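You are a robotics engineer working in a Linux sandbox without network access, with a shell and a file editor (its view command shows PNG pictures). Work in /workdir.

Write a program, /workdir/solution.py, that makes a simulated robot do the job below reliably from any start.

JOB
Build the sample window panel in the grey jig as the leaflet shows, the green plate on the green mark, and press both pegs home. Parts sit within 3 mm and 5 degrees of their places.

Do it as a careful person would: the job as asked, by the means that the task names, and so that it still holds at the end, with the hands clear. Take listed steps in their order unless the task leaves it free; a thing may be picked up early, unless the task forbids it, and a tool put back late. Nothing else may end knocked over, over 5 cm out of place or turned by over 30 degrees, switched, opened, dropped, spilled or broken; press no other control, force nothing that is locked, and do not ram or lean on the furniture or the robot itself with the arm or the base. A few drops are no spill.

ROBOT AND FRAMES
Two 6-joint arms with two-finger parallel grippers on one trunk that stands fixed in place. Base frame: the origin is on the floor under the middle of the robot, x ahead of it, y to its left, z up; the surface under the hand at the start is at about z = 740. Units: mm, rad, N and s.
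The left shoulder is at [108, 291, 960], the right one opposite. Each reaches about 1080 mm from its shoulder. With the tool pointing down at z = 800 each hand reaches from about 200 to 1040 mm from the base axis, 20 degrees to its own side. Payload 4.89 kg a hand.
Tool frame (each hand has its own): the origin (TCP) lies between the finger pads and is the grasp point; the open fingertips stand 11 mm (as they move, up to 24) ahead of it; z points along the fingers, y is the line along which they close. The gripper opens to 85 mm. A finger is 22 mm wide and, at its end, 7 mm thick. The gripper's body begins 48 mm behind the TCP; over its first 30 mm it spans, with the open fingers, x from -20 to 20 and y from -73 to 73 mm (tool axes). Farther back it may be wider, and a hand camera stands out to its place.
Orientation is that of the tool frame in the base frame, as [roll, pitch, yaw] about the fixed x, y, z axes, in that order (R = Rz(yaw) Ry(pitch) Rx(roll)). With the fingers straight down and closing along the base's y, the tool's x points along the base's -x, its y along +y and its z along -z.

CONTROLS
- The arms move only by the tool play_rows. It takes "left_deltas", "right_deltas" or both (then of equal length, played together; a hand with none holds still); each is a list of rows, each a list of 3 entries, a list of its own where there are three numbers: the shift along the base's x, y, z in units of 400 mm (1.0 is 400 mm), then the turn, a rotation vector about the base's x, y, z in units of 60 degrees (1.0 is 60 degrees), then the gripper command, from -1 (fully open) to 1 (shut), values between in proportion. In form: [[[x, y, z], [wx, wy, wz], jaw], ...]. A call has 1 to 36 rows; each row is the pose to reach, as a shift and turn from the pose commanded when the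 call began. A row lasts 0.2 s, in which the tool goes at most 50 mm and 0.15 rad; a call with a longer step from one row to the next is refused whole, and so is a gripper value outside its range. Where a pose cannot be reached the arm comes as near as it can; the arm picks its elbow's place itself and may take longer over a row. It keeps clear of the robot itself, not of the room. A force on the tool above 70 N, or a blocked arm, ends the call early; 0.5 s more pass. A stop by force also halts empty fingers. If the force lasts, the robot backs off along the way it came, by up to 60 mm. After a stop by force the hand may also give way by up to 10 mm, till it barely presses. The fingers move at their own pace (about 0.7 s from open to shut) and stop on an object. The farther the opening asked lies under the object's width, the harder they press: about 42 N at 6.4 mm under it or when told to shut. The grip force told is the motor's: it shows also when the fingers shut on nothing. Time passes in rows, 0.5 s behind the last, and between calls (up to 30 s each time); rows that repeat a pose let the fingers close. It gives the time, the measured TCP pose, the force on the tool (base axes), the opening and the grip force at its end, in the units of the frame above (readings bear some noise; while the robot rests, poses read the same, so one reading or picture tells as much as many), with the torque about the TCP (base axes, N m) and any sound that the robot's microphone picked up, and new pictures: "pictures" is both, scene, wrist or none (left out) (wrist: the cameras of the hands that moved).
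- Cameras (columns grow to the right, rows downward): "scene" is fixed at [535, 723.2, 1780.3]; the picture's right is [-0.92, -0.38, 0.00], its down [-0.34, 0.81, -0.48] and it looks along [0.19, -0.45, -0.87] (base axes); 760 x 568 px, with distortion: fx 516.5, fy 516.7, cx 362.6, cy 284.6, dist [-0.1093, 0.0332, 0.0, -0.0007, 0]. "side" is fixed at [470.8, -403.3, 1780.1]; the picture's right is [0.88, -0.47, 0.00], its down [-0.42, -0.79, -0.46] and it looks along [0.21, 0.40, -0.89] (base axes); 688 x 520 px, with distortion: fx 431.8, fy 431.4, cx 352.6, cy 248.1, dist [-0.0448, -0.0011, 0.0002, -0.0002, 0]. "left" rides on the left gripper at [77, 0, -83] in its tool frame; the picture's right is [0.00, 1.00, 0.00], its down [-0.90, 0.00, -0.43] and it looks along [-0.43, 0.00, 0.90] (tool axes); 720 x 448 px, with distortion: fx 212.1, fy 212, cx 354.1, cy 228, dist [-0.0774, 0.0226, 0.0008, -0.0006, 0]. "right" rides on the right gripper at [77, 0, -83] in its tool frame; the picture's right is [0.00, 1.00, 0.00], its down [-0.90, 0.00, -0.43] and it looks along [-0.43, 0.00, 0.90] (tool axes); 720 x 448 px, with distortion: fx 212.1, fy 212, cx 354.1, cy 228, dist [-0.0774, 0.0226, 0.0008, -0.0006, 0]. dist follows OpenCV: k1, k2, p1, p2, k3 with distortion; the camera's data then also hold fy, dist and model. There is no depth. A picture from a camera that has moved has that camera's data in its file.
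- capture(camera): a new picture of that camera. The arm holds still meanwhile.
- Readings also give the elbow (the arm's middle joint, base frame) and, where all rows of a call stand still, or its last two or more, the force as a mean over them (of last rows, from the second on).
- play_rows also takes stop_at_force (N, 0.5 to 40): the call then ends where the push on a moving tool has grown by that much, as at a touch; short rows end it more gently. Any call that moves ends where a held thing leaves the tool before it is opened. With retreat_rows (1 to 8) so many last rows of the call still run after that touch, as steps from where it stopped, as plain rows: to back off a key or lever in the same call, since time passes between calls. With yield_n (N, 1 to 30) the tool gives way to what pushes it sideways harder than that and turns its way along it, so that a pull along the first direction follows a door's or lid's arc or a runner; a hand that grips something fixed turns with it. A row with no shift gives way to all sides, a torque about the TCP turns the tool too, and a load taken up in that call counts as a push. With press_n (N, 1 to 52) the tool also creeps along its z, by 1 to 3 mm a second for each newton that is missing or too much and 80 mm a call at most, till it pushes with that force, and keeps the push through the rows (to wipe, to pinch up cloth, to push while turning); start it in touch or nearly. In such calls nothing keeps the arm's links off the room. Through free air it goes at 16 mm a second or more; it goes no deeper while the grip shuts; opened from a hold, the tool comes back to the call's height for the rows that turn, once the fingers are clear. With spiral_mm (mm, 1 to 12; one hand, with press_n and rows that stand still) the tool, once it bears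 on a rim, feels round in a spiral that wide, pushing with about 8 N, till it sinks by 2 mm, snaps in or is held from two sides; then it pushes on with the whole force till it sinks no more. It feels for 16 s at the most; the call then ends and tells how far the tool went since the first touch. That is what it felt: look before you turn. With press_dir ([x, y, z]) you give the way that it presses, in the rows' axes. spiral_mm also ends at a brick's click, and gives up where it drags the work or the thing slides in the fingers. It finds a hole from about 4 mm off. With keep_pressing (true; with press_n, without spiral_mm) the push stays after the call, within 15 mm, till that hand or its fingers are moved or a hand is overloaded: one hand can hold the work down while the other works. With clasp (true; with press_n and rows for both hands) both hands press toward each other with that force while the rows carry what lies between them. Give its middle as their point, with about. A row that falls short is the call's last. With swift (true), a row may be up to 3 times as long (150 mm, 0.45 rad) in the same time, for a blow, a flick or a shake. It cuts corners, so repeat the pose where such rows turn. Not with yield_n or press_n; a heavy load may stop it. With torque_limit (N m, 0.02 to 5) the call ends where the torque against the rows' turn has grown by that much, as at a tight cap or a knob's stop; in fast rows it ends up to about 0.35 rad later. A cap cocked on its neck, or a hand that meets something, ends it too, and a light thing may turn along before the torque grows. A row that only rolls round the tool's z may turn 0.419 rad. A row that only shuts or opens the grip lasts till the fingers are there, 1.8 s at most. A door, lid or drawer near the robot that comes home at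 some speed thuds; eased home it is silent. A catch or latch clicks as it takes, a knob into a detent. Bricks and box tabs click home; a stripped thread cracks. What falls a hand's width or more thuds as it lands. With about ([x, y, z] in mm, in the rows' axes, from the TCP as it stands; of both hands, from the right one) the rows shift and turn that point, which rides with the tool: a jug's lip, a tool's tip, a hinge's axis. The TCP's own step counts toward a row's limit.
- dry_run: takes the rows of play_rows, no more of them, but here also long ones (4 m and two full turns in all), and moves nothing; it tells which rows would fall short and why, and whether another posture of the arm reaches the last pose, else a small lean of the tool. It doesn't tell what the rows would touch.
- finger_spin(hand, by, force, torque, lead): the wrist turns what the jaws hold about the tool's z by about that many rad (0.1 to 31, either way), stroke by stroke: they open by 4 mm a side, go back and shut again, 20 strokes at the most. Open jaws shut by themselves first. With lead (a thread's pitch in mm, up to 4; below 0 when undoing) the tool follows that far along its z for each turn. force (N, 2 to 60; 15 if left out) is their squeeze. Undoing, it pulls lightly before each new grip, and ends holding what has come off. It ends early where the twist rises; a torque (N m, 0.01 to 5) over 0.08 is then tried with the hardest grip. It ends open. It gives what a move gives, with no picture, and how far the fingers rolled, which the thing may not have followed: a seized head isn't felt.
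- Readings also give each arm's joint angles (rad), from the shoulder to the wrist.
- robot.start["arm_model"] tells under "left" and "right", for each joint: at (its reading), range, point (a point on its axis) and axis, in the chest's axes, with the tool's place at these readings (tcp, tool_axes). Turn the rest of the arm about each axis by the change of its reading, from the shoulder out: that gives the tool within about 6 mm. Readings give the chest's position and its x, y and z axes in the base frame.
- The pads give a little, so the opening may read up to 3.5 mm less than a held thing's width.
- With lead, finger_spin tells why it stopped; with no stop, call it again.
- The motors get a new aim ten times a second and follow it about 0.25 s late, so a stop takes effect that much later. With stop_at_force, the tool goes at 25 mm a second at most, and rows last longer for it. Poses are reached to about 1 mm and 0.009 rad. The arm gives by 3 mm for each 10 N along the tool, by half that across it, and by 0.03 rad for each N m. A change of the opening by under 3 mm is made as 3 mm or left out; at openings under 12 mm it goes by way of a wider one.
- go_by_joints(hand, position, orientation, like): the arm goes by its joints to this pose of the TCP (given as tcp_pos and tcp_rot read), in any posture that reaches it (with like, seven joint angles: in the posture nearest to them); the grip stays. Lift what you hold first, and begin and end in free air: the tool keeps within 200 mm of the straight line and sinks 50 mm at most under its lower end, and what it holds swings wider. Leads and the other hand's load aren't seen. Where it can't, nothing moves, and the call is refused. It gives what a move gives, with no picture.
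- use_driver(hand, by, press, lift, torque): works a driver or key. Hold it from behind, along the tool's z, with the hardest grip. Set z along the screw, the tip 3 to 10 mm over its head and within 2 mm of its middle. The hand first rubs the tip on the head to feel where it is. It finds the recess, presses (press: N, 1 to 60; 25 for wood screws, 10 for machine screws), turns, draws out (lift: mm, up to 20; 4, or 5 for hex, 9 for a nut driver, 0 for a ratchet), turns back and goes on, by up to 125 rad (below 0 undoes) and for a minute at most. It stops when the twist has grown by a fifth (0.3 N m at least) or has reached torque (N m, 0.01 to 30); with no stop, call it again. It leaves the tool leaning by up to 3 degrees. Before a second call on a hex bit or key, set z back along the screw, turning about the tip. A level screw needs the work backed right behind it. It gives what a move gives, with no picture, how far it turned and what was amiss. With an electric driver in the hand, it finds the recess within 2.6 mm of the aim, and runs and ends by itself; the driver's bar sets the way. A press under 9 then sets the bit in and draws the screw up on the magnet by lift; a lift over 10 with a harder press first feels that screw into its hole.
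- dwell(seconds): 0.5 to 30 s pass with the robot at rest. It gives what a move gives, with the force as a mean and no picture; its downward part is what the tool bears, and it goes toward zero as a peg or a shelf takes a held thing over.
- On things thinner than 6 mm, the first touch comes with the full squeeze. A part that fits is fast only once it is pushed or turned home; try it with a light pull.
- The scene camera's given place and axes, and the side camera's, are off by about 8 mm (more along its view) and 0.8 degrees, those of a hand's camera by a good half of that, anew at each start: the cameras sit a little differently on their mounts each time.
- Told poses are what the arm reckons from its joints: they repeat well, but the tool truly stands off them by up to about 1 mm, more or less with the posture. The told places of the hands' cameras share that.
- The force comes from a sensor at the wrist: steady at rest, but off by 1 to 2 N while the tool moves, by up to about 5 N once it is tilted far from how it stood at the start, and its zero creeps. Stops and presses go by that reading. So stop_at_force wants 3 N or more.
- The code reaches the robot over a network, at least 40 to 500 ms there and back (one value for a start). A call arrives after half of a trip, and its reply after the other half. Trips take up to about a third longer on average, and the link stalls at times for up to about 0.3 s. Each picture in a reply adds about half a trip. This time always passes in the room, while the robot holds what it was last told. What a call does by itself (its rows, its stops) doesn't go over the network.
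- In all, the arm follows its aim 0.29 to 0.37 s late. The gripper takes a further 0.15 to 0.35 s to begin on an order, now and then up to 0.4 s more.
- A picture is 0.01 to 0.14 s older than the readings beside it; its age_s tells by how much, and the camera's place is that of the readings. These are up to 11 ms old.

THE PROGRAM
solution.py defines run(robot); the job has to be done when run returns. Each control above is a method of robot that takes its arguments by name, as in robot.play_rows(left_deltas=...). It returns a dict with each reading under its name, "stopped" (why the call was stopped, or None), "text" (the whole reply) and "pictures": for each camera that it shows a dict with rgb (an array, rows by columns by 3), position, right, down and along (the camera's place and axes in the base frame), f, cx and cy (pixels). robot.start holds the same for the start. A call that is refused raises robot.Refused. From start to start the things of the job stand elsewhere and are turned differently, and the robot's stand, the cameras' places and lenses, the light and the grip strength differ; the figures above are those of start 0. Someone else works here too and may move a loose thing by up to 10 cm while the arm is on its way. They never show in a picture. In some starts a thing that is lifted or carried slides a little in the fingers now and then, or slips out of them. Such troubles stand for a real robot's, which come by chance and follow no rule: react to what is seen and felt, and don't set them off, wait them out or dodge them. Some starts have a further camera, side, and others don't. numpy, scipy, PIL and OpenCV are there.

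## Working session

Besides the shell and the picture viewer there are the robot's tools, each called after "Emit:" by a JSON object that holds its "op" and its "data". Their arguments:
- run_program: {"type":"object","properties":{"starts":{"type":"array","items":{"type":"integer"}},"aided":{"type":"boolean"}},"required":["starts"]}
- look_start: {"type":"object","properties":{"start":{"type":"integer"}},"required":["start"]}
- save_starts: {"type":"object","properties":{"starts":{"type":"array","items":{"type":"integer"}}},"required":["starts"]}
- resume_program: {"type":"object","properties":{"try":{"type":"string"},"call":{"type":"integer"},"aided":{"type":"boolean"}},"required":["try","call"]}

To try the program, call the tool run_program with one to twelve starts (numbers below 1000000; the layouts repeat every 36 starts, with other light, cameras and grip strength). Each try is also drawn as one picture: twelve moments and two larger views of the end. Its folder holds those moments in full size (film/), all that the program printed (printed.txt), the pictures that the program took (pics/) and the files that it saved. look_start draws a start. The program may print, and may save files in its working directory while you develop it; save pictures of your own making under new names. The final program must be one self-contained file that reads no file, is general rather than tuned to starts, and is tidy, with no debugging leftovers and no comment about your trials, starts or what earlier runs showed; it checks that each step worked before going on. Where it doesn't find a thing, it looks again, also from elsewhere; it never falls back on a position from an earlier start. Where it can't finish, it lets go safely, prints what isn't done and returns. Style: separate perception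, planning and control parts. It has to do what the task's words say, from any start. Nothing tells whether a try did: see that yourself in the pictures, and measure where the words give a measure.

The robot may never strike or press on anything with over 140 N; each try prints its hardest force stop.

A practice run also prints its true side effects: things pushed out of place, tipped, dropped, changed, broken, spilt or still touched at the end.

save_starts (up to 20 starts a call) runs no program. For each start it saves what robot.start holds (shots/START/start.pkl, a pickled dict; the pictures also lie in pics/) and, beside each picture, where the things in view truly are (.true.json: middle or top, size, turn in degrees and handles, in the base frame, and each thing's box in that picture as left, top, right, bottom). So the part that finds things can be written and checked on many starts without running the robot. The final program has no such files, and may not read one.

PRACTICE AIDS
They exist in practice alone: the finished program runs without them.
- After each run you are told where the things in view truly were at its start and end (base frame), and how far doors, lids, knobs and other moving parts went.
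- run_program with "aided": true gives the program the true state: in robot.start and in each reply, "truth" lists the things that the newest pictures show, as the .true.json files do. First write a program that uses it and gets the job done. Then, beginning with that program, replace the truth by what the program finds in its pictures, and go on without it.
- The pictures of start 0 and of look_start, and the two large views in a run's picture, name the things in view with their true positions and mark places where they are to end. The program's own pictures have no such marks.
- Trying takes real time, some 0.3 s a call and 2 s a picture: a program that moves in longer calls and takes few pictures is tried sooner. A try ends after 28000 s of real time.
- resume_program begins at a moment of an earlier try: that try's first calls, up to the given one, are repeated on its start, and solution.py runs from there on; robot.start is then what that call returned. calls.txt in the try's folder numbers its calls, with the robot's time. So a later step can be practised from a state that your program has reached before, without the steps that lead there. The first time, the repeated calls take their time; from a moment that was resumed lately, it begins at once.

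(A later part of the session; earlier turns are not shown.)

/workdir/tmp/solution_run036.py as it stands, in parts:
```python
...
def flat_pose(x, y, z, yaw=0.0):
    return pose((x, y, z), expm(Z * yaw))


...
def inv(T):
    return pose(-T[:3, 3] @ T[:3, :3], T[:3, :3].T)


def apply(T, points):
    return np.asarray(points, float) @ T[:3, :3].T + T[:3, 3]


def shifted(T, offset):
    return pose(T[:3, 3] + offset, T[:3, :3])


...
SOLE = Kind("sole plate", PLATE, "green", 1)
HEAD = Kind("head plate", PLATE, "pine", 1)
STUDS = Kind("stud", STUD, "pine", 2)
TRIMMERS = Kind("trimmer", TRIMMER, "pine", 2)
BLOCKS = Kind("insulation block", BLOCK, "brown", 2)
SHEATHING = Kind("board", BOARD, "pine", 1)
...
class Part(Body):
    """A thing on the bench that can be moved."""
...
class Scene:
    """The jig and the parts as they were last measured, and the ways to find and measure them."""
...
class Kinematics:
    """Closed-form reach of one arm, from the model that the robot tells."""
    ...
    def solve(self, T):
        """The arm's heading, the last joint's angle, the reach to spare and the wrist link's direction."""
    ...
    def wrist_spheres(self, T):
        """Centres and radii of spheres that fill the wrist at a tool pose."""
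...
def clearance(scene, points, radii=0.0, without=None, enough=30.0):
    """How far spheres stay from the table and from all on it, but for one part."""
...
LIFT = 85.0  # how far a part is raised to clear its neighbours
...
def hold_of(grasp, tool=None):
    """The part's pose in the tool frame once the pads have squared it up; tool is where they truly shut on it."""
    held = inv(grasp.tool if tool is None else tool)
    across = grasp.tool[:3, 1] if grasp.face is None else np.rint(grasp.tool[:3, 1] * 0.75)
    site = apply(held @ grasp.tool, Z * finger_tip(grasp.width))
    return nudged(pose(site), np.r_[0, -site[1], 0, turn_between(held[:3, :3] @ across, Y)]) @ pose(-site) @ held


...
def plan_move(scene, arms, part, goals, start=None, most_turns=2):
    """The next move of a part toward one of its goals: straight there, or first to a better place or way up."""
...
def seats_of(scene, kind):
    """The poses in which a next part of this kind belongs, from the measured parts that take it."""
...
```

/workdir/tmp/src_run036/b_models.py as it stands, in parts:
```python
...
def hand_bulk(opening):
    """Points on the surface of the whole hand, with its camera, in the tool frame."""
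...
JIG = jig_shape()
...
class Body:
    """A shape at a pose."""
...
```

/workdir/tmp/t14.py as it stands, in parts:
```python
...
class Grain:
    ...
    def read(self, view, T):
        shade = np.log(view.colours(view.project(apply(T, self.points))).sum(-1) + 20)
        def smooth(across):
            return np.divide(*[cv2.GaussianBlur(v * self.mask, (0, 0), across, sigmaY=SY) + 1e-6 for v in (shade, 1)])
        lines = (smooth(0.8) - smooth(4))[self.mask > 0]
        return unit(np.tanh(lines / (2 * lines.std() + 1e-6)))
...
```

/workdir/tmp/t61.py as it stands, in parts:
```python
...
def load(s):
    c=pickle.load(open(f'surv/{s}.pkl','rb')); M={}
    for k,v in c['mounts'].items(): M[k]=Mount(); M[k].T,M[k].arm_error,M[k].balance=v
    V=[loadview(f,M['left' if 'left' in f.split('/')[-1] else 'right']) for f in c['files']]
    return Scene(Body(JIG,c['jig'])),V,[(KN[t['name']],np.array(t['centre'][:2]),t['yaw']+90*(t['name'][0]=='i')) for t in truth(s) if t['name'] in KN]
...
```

View /workdir/tmp/v1.png

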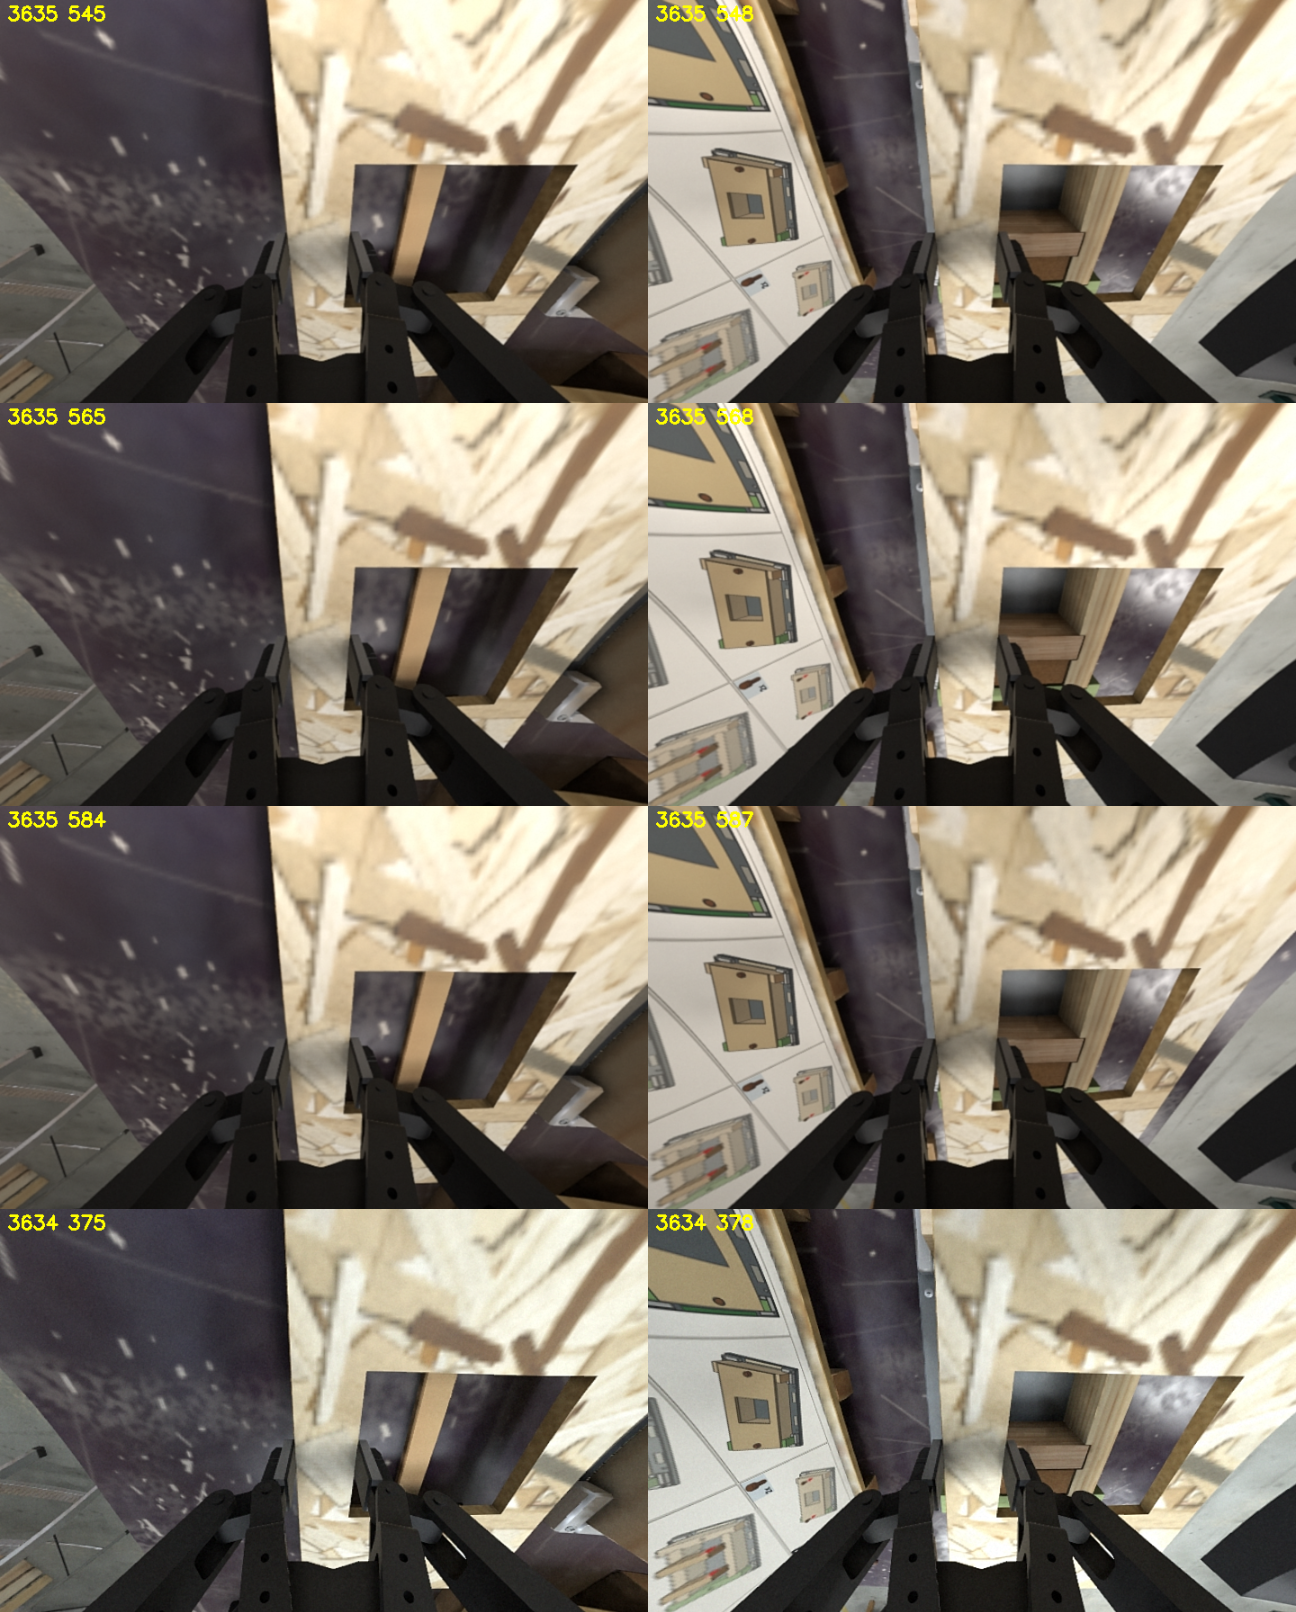

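```bash
cd /workdir && cat src/f_kinematics.py; sed -n 1,118p src/g_planning.py; sed -n 288,330p src/g_planning.py; sed -n 1,60p src/m_control.py; cat tmp/ov.py | head -40
```

```text
# ======================================================================================
# Planning: reach, paths, grasps
# ======================================================================================

TRUNK_FRONT = 280.0  # the wrists stay ahead of this
CAMERA_AT = np.array([77.0, 0.0, -83.0])  # in the tool frame
# Ways round an obstacle: how much higher, and how much nearer to the arm's base.
DETOURS = (0, 0), (30, 0), (30, 70), (30, -90), (90, 0), (90, 160), (90, -150), (170, 0), (170, 250)


class Kinematics:
    """Closed-form reach of one arm, from the model that the robot tells."""

    def __init__(self, model, chest):
        points, axes, tcp = np.array(model["point"]), np.array(model["axis"]), np.array(model["tcp"])
        pitch_axis, pointing = axes[1], np.array(model["tool_axes"])[2]

        def in_arm_plane(vector):
            return norm(vector - pitch_axis * (vector @ pitch_axis))

        self.mirror = np.array([1, np.sign(points[0, 1]), 1])
        self.base = points[0] + chest
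        self.hand = (tcp - points[5]) @ pointing
        wrist = tcp - self.hand * pointing
        self.upper, self.fore = in_arm_plane(points[3] - points[1]), in_arm_plane(points[4] - points[3])
        self.link, self.sideways = in_arm_plane(wrist - points[4]), abs((wrist - points[0]) @ pitch_axis)
        self.roll_limit = model["range"][6][1]

    def solve(self, T):
        """The arm's heading, the last joint's angle, the reach to spare and the wrist link's direction."""
        tool_x, tool_y, pointing = T[:3, :3].T * self.mirror
        wrist = (T[:3, 3] - self.base) * self.mirror - self.hand * pointing
        radius = np.sqrt(max(wrist[0] ** 2 + wrist[1] ** 2 - self.sideways ** 2, 1.0))
        heading = np.arctan2(wrist[1], wrist[0]) + np.arctan2(self.sideways, radius)
        outward = np.array([np.cos(heading), np.sin(heading), 0])
        pitch = np.arctan2(-pointing[2], pointing @ outward)
        link = outward * np.sin(pitch) + Z * np.cos(pitch)
        stretch = np.hypot(radius - self.link * np.sin(pitch), wrist[2] - self.link * np.cos(pitch))
        roll = np.arctan2(-self.mirror[1] * link @ tool_y, -link @ tool_x)
        spare = min(self.upper + self.fore - stretch, stretch - 250, radius - 280, self.base[0] + wrist[0] - TRUNK_FRONT)
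        return heading, roll, spare, link * self.mirror

    def heading_to(self, point):
        return np.arctan2(*(point - self.base)[1::-1])

    def wrist_spheres(self, T):
        """Centres and radii of spheres that fill the wrist at a tool pose."""
        heading, _, _, link = self.solve(T)
        sideways = np.array([-np.sin(heading), np.cos(heading), 0]) * self.mirror
        wrist = T[:3, 3] - self.hand * T[:3, 2]
        centres = [wrist + T[:3, 2] * s for s in (90, 45, 0, -25)] + [wrist - link * self.link / 2]
        centres += [wrist - link * self.link + sideways * s for s in (0, 45, 90, 135)] + [wrist - link * (self.link + 25)]
        return np.array(centres), 44.0

    def reaches(self, T, spare=6.0):
        _, roll, left_over, _ = self.solve(T)
        return left_over >= spare and abs(roll) < self.roll_limit - 0.08

    def coordinates(self, T):
        """Position, lean and a yaw that is continuous over the last joint's range."""
        lean = turn_between(-Z, T[:3, 2])
        heading, roll, _, _ = self.solve(T)
        about = self.mirror[1] * (roll + heading)
        return np.r_[T[:3, 3], lean[:2], about + wrap(yaw_of(expm(-lean) @ T[:3, :3] @ DOWN) - about)]

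    def line(self, start, goal, shift=45.0, turn=0.14, ease=True):
        """Tool poses from start to goal, at most shift and turn apart."""
        a, b = self.coordinates(start), self.coordinates(goal)
        span = b - a
        rows = max(norm(span[:3]) / shift, (norm(span[3:5]) + abs(span[5])) / turn)
        count = max(1, int(np.ceil(rows + (2 if ease and rows > 1 else 0))))
        paces = np.minimum(np.minimum(np.arange(1, count + 1), np.arange(count, 0, -1)) / 3, 1) if ease else np.ones(count)
        steps = a + span * (np.cumsum(paces) / paces.sum())[:, None]
        return [pose(c[:3], expm([c[3], c[4], 0]) @ expm(Z * c[5]) @ DOWN) for c in steps]


def tool_pose(position, yaw=0.0, pitch=0.0, roll=0.0):
    """The tool pointing down, turned by yaw; a positive pitch leans its tip away from its camera."""
    return pose(position, expm(Z * yaw) @ expm(-Y * pitch) @ expm(X * roll) @ DOWN)


def aimed_at(point, distance, yaw=0.0, pitch=0.0):
    """The tool pose from which the hand's camera sees a point that far away, in the free half of its picture."""
    return tool_pose(point, yaw, pitch) @ pose(-CAMERA_AT - Z * distance)


def clearance(scene, points, radii=0.0, without=None, enough=30.0):
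    """How far spheres stay from the table and from all on it, but for one part."""
    radii = np.broadcast_to(radii, len(points))
    least = min(enough, (points[:, 2] - radii).min() - scene.table_z)
    middle = points.mean(0)
    spread = (norm(points - middle, axis=1) + radii).max()
    for body in scene.obstacles:
        to_body = inv(body.T)
        if body is without or box_distance(body.shape.hull, apply(to_body, [middle]))[0] > spread + least:
            continue
        local = apply(to_body, points)
        near = box_distance(body.shape.hull, local) - radii < least
        if near.any():
            least = min(least, (box_distance(body.shape.boxes, local[near]) - radii[near]).min())
    return least


def arm_clearance(scene, arm, tool, opening, without=None):
    """How far the hand and the wrist stay from everything but one part."""
    hand = clearance(scene, apply(tool, hand_bulk(round(opening))), without=without)
    return min(hand, clearance(scene, *arm.kinematics.wrist_spheres(tool), without) - 8)


def part_clearance(scene, part, T):
    return clearance(scene, apply(T, part.shape.bulk), without=part)


def within_reach(arm, tool, spare=10.0):
    """The pose itself, or the nearest one in line with the arm's base that it reaches."""
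    inward = unit((arm.kinematics.base - tool[:3, 3]) * [1, 1, 0])
    for distance in sorted(np.arange(-150, 400, 5.0), key=abs):
        if arm.kinematics.solve(shifted(tool, inward * distance))[2] >= spare:
            return shifted(tool, inward * distance)
    return tool


def plan_route(scene, arm, start, goal, opening, held=None, hold=None):
    """Rows that take the hand, with what it holds, to a pose without touching anything; None if there are none."""
    def room(tool):
        hand = arm_clearance(scene, arm, tool, opening, held)
        return min(hand, part_clearance(scene, held, tool @ hold)) if held else hand

    def waypoint(tool, z, pull):
        inward = unit((arm.kinematics.base - tool[:3, 3]) * [1, 1, 0])
        return within_reach(arm, shifted(tool, Z * (z - tool[2, 3]) + inward * pull))

    need = min(20.0, room(start) - 1, room(goal) - 1)
    top = max(start[2, 3], goal[2, 3])
    detours = [[]] + [[waypoint(start, top + lift, pull), waypoint(goal, top + lift, pull)] for lift, pull in DETOURS]
    for detour in detours:
        stops = [start] + detour + [goal]
        rows = [T for a, b in zip(stops, stops[1:]) if norm(difference(a, b)) > 1e-6 for T in arm.kinematics.line(a, b)]
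        if all(arm.kinematics.solve(T)[2] > 0 for T in rows) and all(room(T) >= need for T in rows):
            return rows
    return None


def parking(arm):
    return tool_pose(np.array([420, 540, 1050]) * arm.kinematics.mirror)


Grasp = namedtuple("Grasp", "tool width opening face cost")  # in the part's frame; face: the side the hand comes from
Move = namedtuple("Move", "arm part grasp start goal cost final")
Stroke = namedtuple("Stroke", "arm tool way")
LIFT = 85.0  # how far a part is raised to clear its neighbours
PEG_PROUD = 11.0  # how far a peg stands out of its hole till it is pressed
TOLERANCE = 3.0


def beam_grasps(kind, fetching):
    """Ways to hold a beam, or the board by a rail. Those for fetching it need not be fit for seating it."""
    sites, depths, pitches = [(s, 0, abs(s) / 14) for s in (0, -18, 18, -36, 36)], {28.0: 0, 16.0: 2.5}, (0, 8, 16, 24)
    if kind is SHEATHING:
        sites = [(s, side * 80.75, abs(s) / 14) for s in (0, -25, 25) for side in (-1, 1)]
        depths, pitches = {7.5: 0}, (0, 10)
    elif kind is BLOCKS and not fetching:
        sites, depths, pitches = sites[:3], {11.0: 0}, (0, 8)
    leans = [(sign * pitch, 0) for pitch in pitches + (34, 45) * fetching for sign in (1, -1)][1:]
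    if fetching:
        leans += [(pitch, roll) for pitch in (0, -20, 20, -35, 35) for roll in (-8, 8, -15, 15, -22, 22)]
    for quarter in range(4 if fetching else 1):
        side = pose(rotation=expm(X * quarter * np.pi / 2))
        width, height = np.abs(kind.shape.size @ side[:3, 1:3])
        width = 38.5 if kind is SHEATHING else width
        for (x, y, site_cost), depth, (pitch, roll), yaw, gap in itertools.product(sites, depths, leans, (0, np.pi), (5, 3)):
            tool = tool_pose((x, y, height / 2 - depth), yaw, rad(pitch), rad(roll)) @ pose((0, 0, -finger_tip(width)))
            opening = (width + 2 * gap) / np.cos(rad(roll)) + 1.5 * depth * np.sin(rad(abs(roll)))
            cost = site_cost + depths[depth] + abs(pitch) / 6 + abs(roll) / 2.5 + (gap < 5)
            if opening < 85:
                yield Grasp(side @ tool, width, opening, side[:3, 2], cost)


def peg_grasps(fetching):
    """Ways to hold a lying peg. To seat it: by its head, so leaning that the camera will look down on it.

    To fetch it, it may also be held from the other side, by its shank, or end to end.
    """
    head, thickness = apply(PEG_LYING, X * (PEG_HEAD / 2 - 1 - PEG.end)), PEG.size[1]
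    ways = [(head, 0, thickness, lean, 0, abs(lean - 42) / 5) for lean in (42, 48, 35)]
    if fetching:
        sites = [(head, 0, thickness, 0)] + [(apply(PEG_LYING, X * x), 0, 2 * PEG_SHANK_RADIUS, x / 2) for x in (7, 13)]
        sites += [((0, y, head[2]), 90, PEG.size[0], 2 + abs(y) / 3) for y in (0, -5, 5)]
        leans = itertools.product((0, -12, 12, -24, 24, -35, 35, -45, 45, -52, 52), (0, -9, 9), (0, -16, 16))
        ways = [(site, yaw + skew, width, lean, roll, cost + abs(lean) / 12 + abs(roll) / 3 + abs(skew) / 4)
                for (lean, roll, skew), (site, yaw, width, cost) in itertools.product(leans, sites) if not (yaw and roll)]
    for (site, yaw, width, lean, roll, cost), back, gap in itertools.product(ways, range(1 + fetching), (7, 4.5)):
        pitch, aside = rad(lean) * (-1) ** back, np.clip(lean / 10, -4, 4) * (-1) ** back
        low = (11 - abs(aside)) * abs(np.sin(pitch)) + (width / 2 + gap + 8) * abs(np.sin(rad(roll))) * np.cos(pitch)
        ahead = (site[2] - 2 - low) / np.cos(pitch)
        tool = tool_pose(site, rad(yaw) + back * np.pi, pitch, rad(roll)) @ pose((-aside, 0, ahead - finger_tip(width)))
        yield Grasp(inv(PEG_LYING) @ tool, width, width + 2 * gap, None, cost + 0.1 * back + (gap < 7))


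        return max(apply(inv(scene.jig.T) @ part.T, floors), key=lambda point: point[axis] * side)

    def in_order(parts, axis):
        return sorted(parts, key=lambda part: (inv(scene.jig.T) @ part.T)[axis, 3])

    if kind in (SOLE, HEAD):
        seats = [flat_pose(0, 0, 0, np.pi * (kind is SOLE)) @ pose((0, -PLATE_AT, TIMBER_HEIGHT / 2))]
    elif kind is STUDS:
        plates = in_order(scene.seated(SOLE, HEAD), 1)
        seats = [spanning(*[notch(plate, STUD_AT, 0, side) for plate in plates][::side]) for side in (1, -1)]
    elif kind is TRIMMERS:
        studs = in_order(scene.seated(STUDS), 0)
        seats = [spanning(*[notch(stud, TRIMMER_AT, 1, side) for stud in studs]) for side in (1, -1)]
    elif kind is BLOCKS:
        frame = [(inv(scene.jig.T) @ part.T)[:3, 3] for part in scene.seated(SOLE, HEAD, TRIMMERS)]
        x = np.mean([(inv(scene.jig.T) @ stud.T)[0, 3] for stud in scene.seated(STUDS)])
        seats = [flat_pose(x, np.mean([p[1] for p in frame if p[1] * side > 0]), kind.shape.size[2] / 2) for side in (1, -1)]
    elif kind is PEGS:
        holes = apply(inv(scene.jig.T) @ scene.seated(SHEATHING)[0].T, [(s * PLATE_AT, 0, 0) for s in (-1, 1)])
        home = pose(Z * (PANEL_HEIGHT + (PEG_HEAD - PEG_SHANK) / 2), expm(Y * np.pi / 2))
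        seats = [flat_pose(*hole[:2], 0, yaw) @ home for hole in holes for yaw in rad(np.arange(0, 360, 30))]
    else:
        holes = [(inv(scene.jig.T) @ plate.T)[:3, 3] for plate in scene.seated(SOLE, HEAD)]
        seats = [shifted(spanning(*holes), Z * TIMBER_HEIGHT)]
    seats = [scene.jig.T @ seat for seat in seats]
    seats = [seat for seat in seats if all(norm(seat[:3, 3] - part.centre) > 30 for part in scene.seated(kind))]
    return seats if kind.shape in (PLATE, STUD, PEG) else seats + [seat @ HALF_TURN for seat in seats]


def ends_of(shape, T):
    """Two points toward the ends of a beam's top, or a peg's head and tip."""
    x, _, z = shape.size / 2
    return apply(T, [(-x, 0, 0), (x, 0, 0)] if shape is PEG else [(25 - x, 0, z), (x - 25, 0, z)])


def off_seat(part, seat):
    """How far the two ends of a part lie from where they belong."""
    return ends_of(part.shape, part.T) - ends_of(part.shape, seat)


def seat_taken(scene, part, partly):
    """The free seat in which a part lies, or None. With partly, it may be cocked in there and not right down."""
    depth = {PLATE: POCKET_DEPTH, PEG: PEG_SHANK - 3, BOARD: 0}.get(part.shape, TIMBER_HEIGHT)
# ======================================================================================
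# Control: one arm with its gripper and camera
# ======================================================================================

COMPLIANCE = np.array([0.15, 0.15, 0.3])  # mm for each N, in the tool's axes


class Trouble(Exception):
    """A step did not work out."""


class Dropped(Trouble):
    """A part has left the fingers."""


class Link:
    """The robot and its newest readings."""

    def __init__(self, robot):
        self.robot, self.readings = robot, dict(robot.start)

    def call(self, name, **arguments):
        try:
            reply = getattr(self.robot, name)(**arguments)
        except self.robot.Refused as refusal:
            raise Trouble(f"{name} was refused: {refusal}") from refusal
        self.readings.update(reply)
        return reply


class Arm:
    """Rows count from the commanded pose, which is not told: aim keeps track of it."""

    def __init__(self, link, side):
        self.link, self.side = link, side
        self.kinematics = Kinematics(link.readings["arm_model"][side], np.array(link.readings["chest position"]))
        self.mount = Mount()
        self.jaw = 1 - 2 * min(self.opening, 85.0) / 85
        self.aim, self.landings = self.tool, 1
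        self.free_force = self.force
        self.held, self.hold = None, None  # the part in the fingers, and its pose in the tool frame
        self.watch = None

    def reading(self, name):
        return self.link.readings[f"{self.side}_{name}"]

    @property
    def told_tool(self):
        return pose(self.reading("tcp_pos"), Rotation.from_euler("xyz", self.reading("tcp_rot")).as_matrix())

    @property
    def tool(self):
        return self.mount.arm_error @ self.told_tool

    @property
    def pads(self):
        return self.tool @ pose(Z * 9)

    def take(self, part, hold):
        self.held, self.hold, part.T = part, hold, self.tool @ hold
"""ov.py RUN START CALL... : overlay of the model as it was AFTER the look at these calls (or before with -b)"""
exec(open('/workdir/tmp/dev.py').read())
KINDS={v.name:v for v in list(globals().values()) if isinstance(v,Kind)}
def run_looks(run,start):
    d=f'/workdir/runs/{run}_start{start}'; L=pickle.load(open(d+'/looks.pkl','rb'))
    P=[(f,json.load(open(f[:-4]+'.json'))) for f in sorted(glob.glob(d+'/pics/*.png')) if 'left' in f or 'right' in f]
    for l in L:
        l['file']=min(P,key=lambda p:norm(np.array(p[1]['position'])-l['told'][:3,3])+100*norm(np.array(p[1]['along'])-l['told'][:3,2]))[0]
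    return L
def view_of(l):
    M=Mount(); M.T,M.arm_error,M.balance=l['mount']; return loadview(l['file'],M,l['opening'],any(h and n!='board' for n,T,s,h in l['parts']))
def scene_of(l):
    sc=Scene(Body(JIG,l['jig']))
    for n,T,seated,held in l['parts']:
        p=Part(KINDS[n],T); p.seat=T if seated else None; p.held=held; sc.parts.append(p)
    return sc
if __name__=='__main__':
    a=[x for x in sys.argv[1:] if x[0]!='-']; L=run_looks(a[0],a[1]); ims=[]
    for c in map(int,a[2:]):
        l=min(L,key=lambda l:abs(l['call']-c)); v=view_of(l); sc=scene_of(l)
        im=overlay(v,[] if '-r' in sys.argv else sc.parts,sc.bodies,s=2 if len(a)==3 else 1,mask=False); cv2.putText(im,str(l['call']),(5,20),0,.7,(255,255,0),2); ims.append(im)
    montage(ims,1 if len(ims)==1 else 2,'/workdir/tmp/a.png')
```

```bash
cd /workdir/tmp && grep -n "LEAFLET" -B1 -A6 ../src/b_models.py | head -40; grep -n "def finger_tip" -A8 ../src/*.py; grep -n "def hand_bulk" -B22 -A14 ../src/b_models.py; cat > t65.py <<'E'
exec(open('dev.py').read())
st=pickle.load(open('../shots/0/start.pkl','rb'))
class A:
    def __init__(s,side): s.side=side; s.kinematics=Kinematics(st['arm_model'][side],np.array(st['chest position']))
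arms=[A('left'),A('right')]
def built(x,y,upto=(SOLE,HEAD,STUDS,STUDS,TRIMMERS,TRIMMERS,BLOCKS,BLOCKS)):
    sc=Scene(Body(JIG,flat_pose(x,y,758.)))
    for k in upto:
        T=seats_of(sc,k)[0]; p=Part(k,T); p.seat=T; sc.parts.append(p)
    return sc
if __name__=='__main__':
  for x,y in itertools.product((630,680,730,780),(-40,10,60,110,160)):
    sc=built(x,y); b=Part(SHEATHING,flat_pose(x+45,y-330,776.5)); sc.parts.append(b)
    m=plan_move(sc,arms,b,seats_of(sc,SHEATHING))
    tool=m.goal@inv(hold_of(m.grasp)); poses=[shifted(tool,o) for o in (0,Z*25,Z*LIFT)]
    print(x,y,m.arm.side,round(m.cost,1),(inv(sc.jig.T)@tool)[:3,3].round(),'reach',[round(m.arm.kinematics.solve(T)[2]) for T in poses],'roll %.2f'%m.arm.kinematics.solve(tool)[1],
      'hand',[round(clearance(sc,apply(T,hand_bulk(46)),without=b),1) for T in poses],'wrist',[round(clearance(sc,*m.arm.kinematics.wrist_spheres(T),b)-8,1) for T in poses])
E
python3 t65.py | sed 's/np.float64//g'
```

```text
204-JIG = jig_shape()
205:LEAFLET = leaflet_shape()
206-
207-
208-class Body:
209-    """A shape at a pose."""
210-
211-    def __init__(self, shape, T):
../src/b_models.py:165:def finger_tip(opening):
../src/b_models.py-166-    """How far the fingertips stand ahead of the TCP."""
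../src/b_models.py-167-    return np.sqrt(57.5 ** 2 - (opening / 2 - 5.5) ** 2) - 33.0
../src/b_models.py-168-
../src/b_models.py-169-
../src/b_models.py-170-def gripper_boxes(opening):
../src/b_models.py-171-    """The bulk of the palm, the fingers and their links, in the tool frame. The knuckles stay wide as the fingers shut."""
../src/b_models.py-172-    tip, y, knuckle = finger_tip(opening), opening / 2, -57 - 0.28 * opening
../src/b_models.py-173-    boxes = [box((-32, 32), (-42, 42), (-140, -72)), box((-20, 20), (-45, 45), (-80, -50))]
164-
165-def finger_tip(opening):
166-    """How far the fingertips stand ahead of the TCP."""
167-    return np.sqrt(57.5 ** 2 - (opening / 2 - 5.5) ** 2) - 33.0
168-
169-
170-def gripper_boxes(opening):
171-    """The bulk of the palm, the fingers and their links, in the tool frame. The knuckles stay wide as the fingers shut."""
172-    tip, y, knuckle = finger_tip(opening), opening / 2, -57 - 0.28 * opening
173-    boxes = [box((-32, 32), (-42, 42), (-140, -72)), box((-20, 20), (-45, 45), (-80, -50))]
174-    for s in (-1, 1):
175-        boxes += [box((-11, 11), (s * y, s * (y + 8)), (tip - 38, tip)),
176-                  box((-8, 8), (s * y, s * (y + 13)), (tip - 38, tip - 17)),
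177-                  box((-18, 18), (s * y, s * (y + 15)), (tip - 55, tip - 37)),
178-                  box((-20, 20), (s * (y / 2 + 2), s * (y + 15)), (-90, tip - 50))]
179-        for share in (0, 0.33, 0.67, 1):
180-            outer, lowest = y + 32 + share * (32 - 0.9 * y), tip - 44 + share * (knuckle - tip + 44)
181-            boxes.append(box((-14, 14), (s * y, s * outer), (-90, lowest)))
182-    return np.array(boxes)
183-
184-
185-@functools.lru_cache(maxsize=None)
186:def hand_bulk(opening):
187-    """Points on the surface of the whole hand, with its camera, in the tool frame."""
188-    fittings = [box((64, 104), (-15, 15), (-116, -75)), box((32, 70), (-6, 6), (-135, -98)),
189-                box((-58, -30), (-20, 20), (-122, -72))]
190-    boxes = gripper_boxes(opening)
191-    points = np.concatenate([surface_points(boxes[2:], 11), surface_points([*boxes[:2], *fittings], 20)])
192-    return points[box_distance(boxes, points) > -0.5]
193-
194-
195-PLATE = plate_shape()
196-STUD = beam_shape(298.6, TIMBER_WIDTH, TIMBER_HEIGHT, TRIMMER_AT)
197-TRIMMER = beam_shape(139.0, TIMBER_WIDTH, TIMBER_HEIGHT)
198-BLOCK = beam_shape(122.0, 46.0, 61.0, bevel=1.8)
199-BOARD = board_shape()
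200-PEG = PegShape()
630 -40 right 0.0 [81.  0. 87.] reach [163, 157, 141] roll -1.22 hand [(4.5), (27.8), 30.0] wrist [22.0, 22.0, 22.0]
630 10 right 0.0 [81.  0. 87.] reach [136, 131, 116] roll -1.16 hand [(4.5), (27.8), 30.0] wrist [22.0, 22.0, 22.0]
630 60 right 0.0 [81.  0. 87.] reach [108, 103, 88] roll -1.10 hand [(4.5), (27.8), 30.0] wrist [22.0, 22.0, 22.0]
630 110 right 0.0 [81.  0. 87.] reach [77, 73, 58] roll -1.05 hand [(4.5), (27.8), 30.0] wrist [22.0, 22.0, 22.0]
630 160 right 0.0 [81.  0. 87.] reach [45, 40, 26] roll -1.00 hand [(4.5), (27.8), 30.0] wrist [22.0, 22.0, 22.0]
680 -40 right 0.0 [81.  0. 87.] reach [119, 114, 99] roll -1.24 hand [(4.5), (27.8), 30.0] wrist [22.0, 22.0, 22.0]
680 10 right 0.0 [81.  0. 87.] reach [94, 90, 75] roll -1.18 hand [(4.5), (27.8), 30.0] wrist [22.0, 22.0, 22.0]
680 60 right 0.0 [81.  0. 87.] reach [67, 63, 48] roll -1.13 hand [(4.5), (27.8), 30.0] wrist [22.0, 22.0, 22.0]
680 110 right 0.0 [81.  0. 87.] reach [38, 34, 20] roll -1.08 hand [(4.5), (27.8), 30.0] wrist [22.0, 22.0, 22.0]
680 160 right 0.0 [-81.  -0.  87.] reach [125, 120, 104] roll 2.22 hand [(4.5), (27.8), 30.0] wrist [22.0, 22.0, 22.0]
730 -40 right 0.0 [81.  0. 87.] reach [75, 70, 56] roll -1.26 hand [(4.5), (27.8), 30.0] wrist [22.0, 22.0, 22.0]
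730 10 right 0.0 [81.  0. 87.] reach [51, 47, 33] roll -1.21 hand [(4.5), (27.8), 30.0] wrist [22.0, 22.0, 22.0]
730 60 right 0.0 [81.  0. 87.] reach [26, 21, 8] roll -1.15 hand [(4.5), (27.8), 30.0] wrist [22.0, 22.0, 22.0]
730 110 right 0.0 [-81.  -0.  87.] reach [124, 119, 103] roll 2.13 hand [(4.5), (27.8), 30.0] wrist [22.0, 22.0, 22.0]
730 160 right 0.0 [-81.  -0.  87.] reach [90, 85, 70] roll 2.19 hand [(4.5), (27.8), 30.0] wrist [22.0, 22.0, 22.0]
780 -40 right 0.0 [81.  0. 87.] reach [30, 26, 12] roll -1.28 hand [(4.5), (27.8), 30.0] wrist [22.0, 22.0, 22.0]
780 10 right 0.0 [-81.  -0.  87.] reach [146, 141, 125] roll 1.99 hand [(4.5), (27.8), 30.0] wrist [22.0, 22.0, 22.0]
780 60 right 0.0 [-81.  -0.  87.] reach [117, 112, 97] roll 2.05 hand [(4.5), (27.8), 30.0] wrist [22.0, 22.0, 22.0]
780 110 right 0.0 [-81.  -0.  87.] reach [86, 81, 67] roll 2.10 hand [(4.5), (27.8), 30.0] wrist [22.0, 22.0, 22.0]
780 160 right 0.0 [-81.  -0.  87.] reach [53, 49, 35] roll 2.15 hand [(4.5), (27.8), 30.0] wrist [22.0, 22.0, 22.0]
```

```bash
cd /workdir/runs/036_start3633 && ls pics | grep png | tr '\n' ' ' | sed 's/.png//g; s/_left/L/g; s/_right/R/g'; echo; grep -v -E "play_rows$|capture$" calls.txt | head -20; cat printed.txt
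```

```text
000L 000R 000_scene 000_side 003L 006L 008L 011L 013L 016L 018L 021L 023L 027R 030R 032R 035R 037R 040R 042R 046L 049L 052L 056L 074L 078L 081L 083L 086L 092L 111L 115L 119L 121L 124L 129L 131L 133L 136L 138L 140L 143L 145L 147L 149L 152L 156L 169L 189L 193L 198L 200L 220L 229R 231R 233R 235R 237R 239R 244L 246L 247L 249L 251L 253L 255L 258L 260L 262L 264L 267L 270L 273L 276L 294L 298L 302L 304L 306L 308L 311L 316L 318L 320L 323L 325L 327L 330R 332R 334R 336R 340R 343R 361R 364R 369R 373R 376L 378L 381L 384L 402L 406L 410L 414L 417R 419R 423R 428R 430R 432R 434R 436R 438R 440R 442R 445R 447R 450R 453R 467R 471R 475R 479R 483L 486L 490L 499R 501R 504R 507R 523R 527R 531R 536R 539R 541R 544R 548R 566R 569R 572R 581R 583R 586R 589R 605R 608R 610R 623R 625R 627R 629R 632R 635R 640R 643L 645L 647L 649L 652L 654L 656L 658L 666L 687L 696L 698L 709R 711R 713R 715R 722R 740R 
Setback: the stud has slipped out of the fingers
Setback: the stud met no wall
Setback: the stud has caught
Setback: the stud has caught
Setback: the stud does not go in as it is held
Setback: the stud has slipped out of the fingers
Setback: the sole plate is not home
Setback: the stud has slipped out of the fingers
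Setback: the trimmer has slipped out of the fingers
The panel is built.
```

View /workdir/runs/036_start3633/film.png

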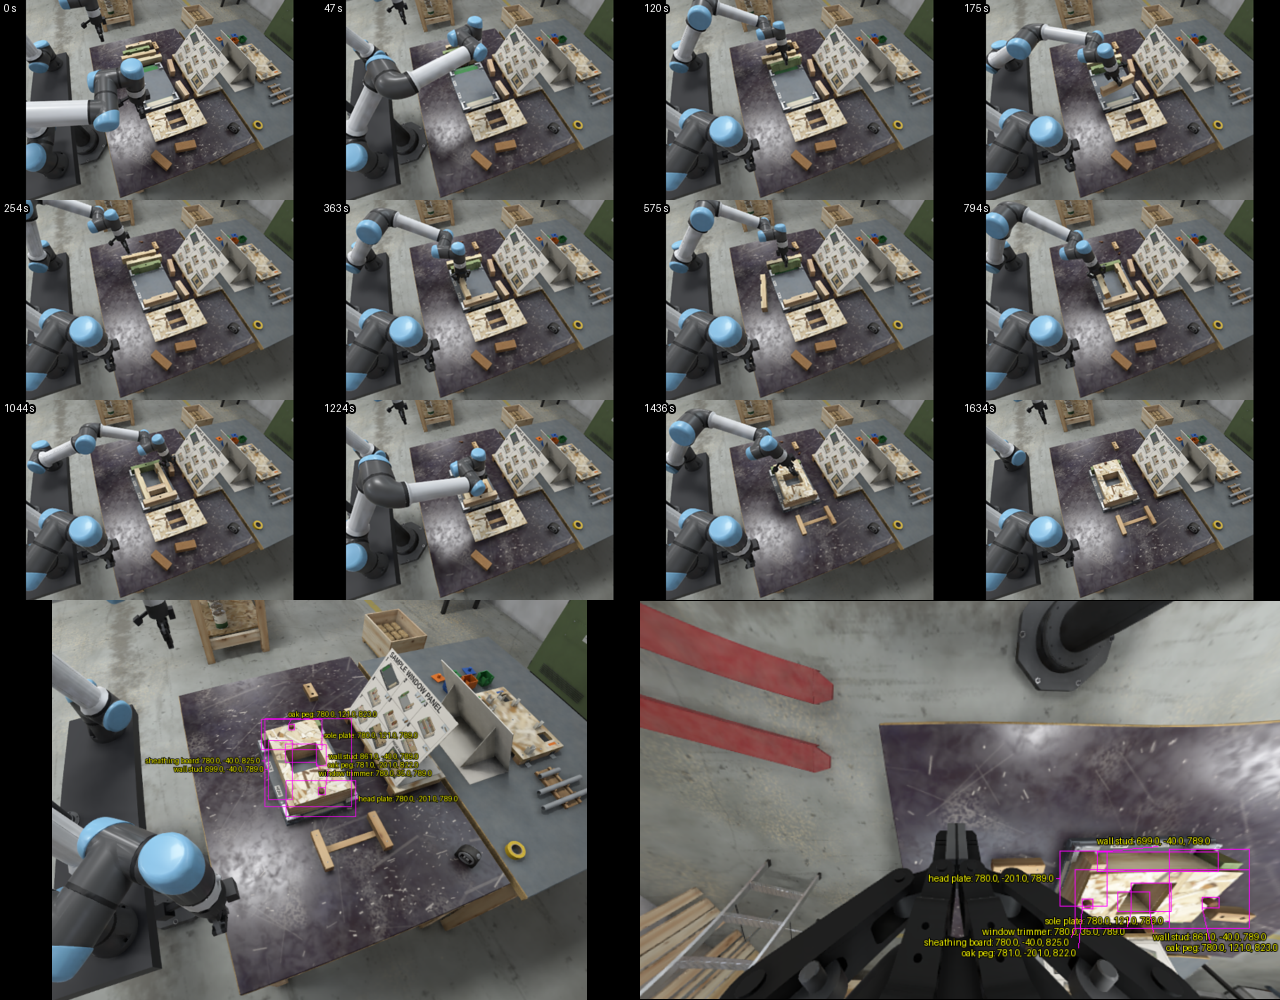

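```bash
cd /workdir/tmp && python3 - <<'E'
import cv2,numpy as np,glob
ns=(124,129,131,143,145,147,149,152,156,169,189,193,198,200,220,229,244,246,247,249)
ims=[]
for n in ns:
    f=glob.glob(f'../runs/036_start3633/pics/{n:03d}_*.png')[0]; im=cv2.resize(cv2.imread(f),None,fx=.6,fy=.6,interpolation=cv2.INTER_AREA); cv2.putText(im,str(n),(8,22),0,0.7,(0,255,255),2); ims.append(im)
cv2.imwrite('v1.png',np.vstack([np.hstack(ims[i:i+4]) for i in range(0,20,4)]))
E
```

```text
(no output)
```

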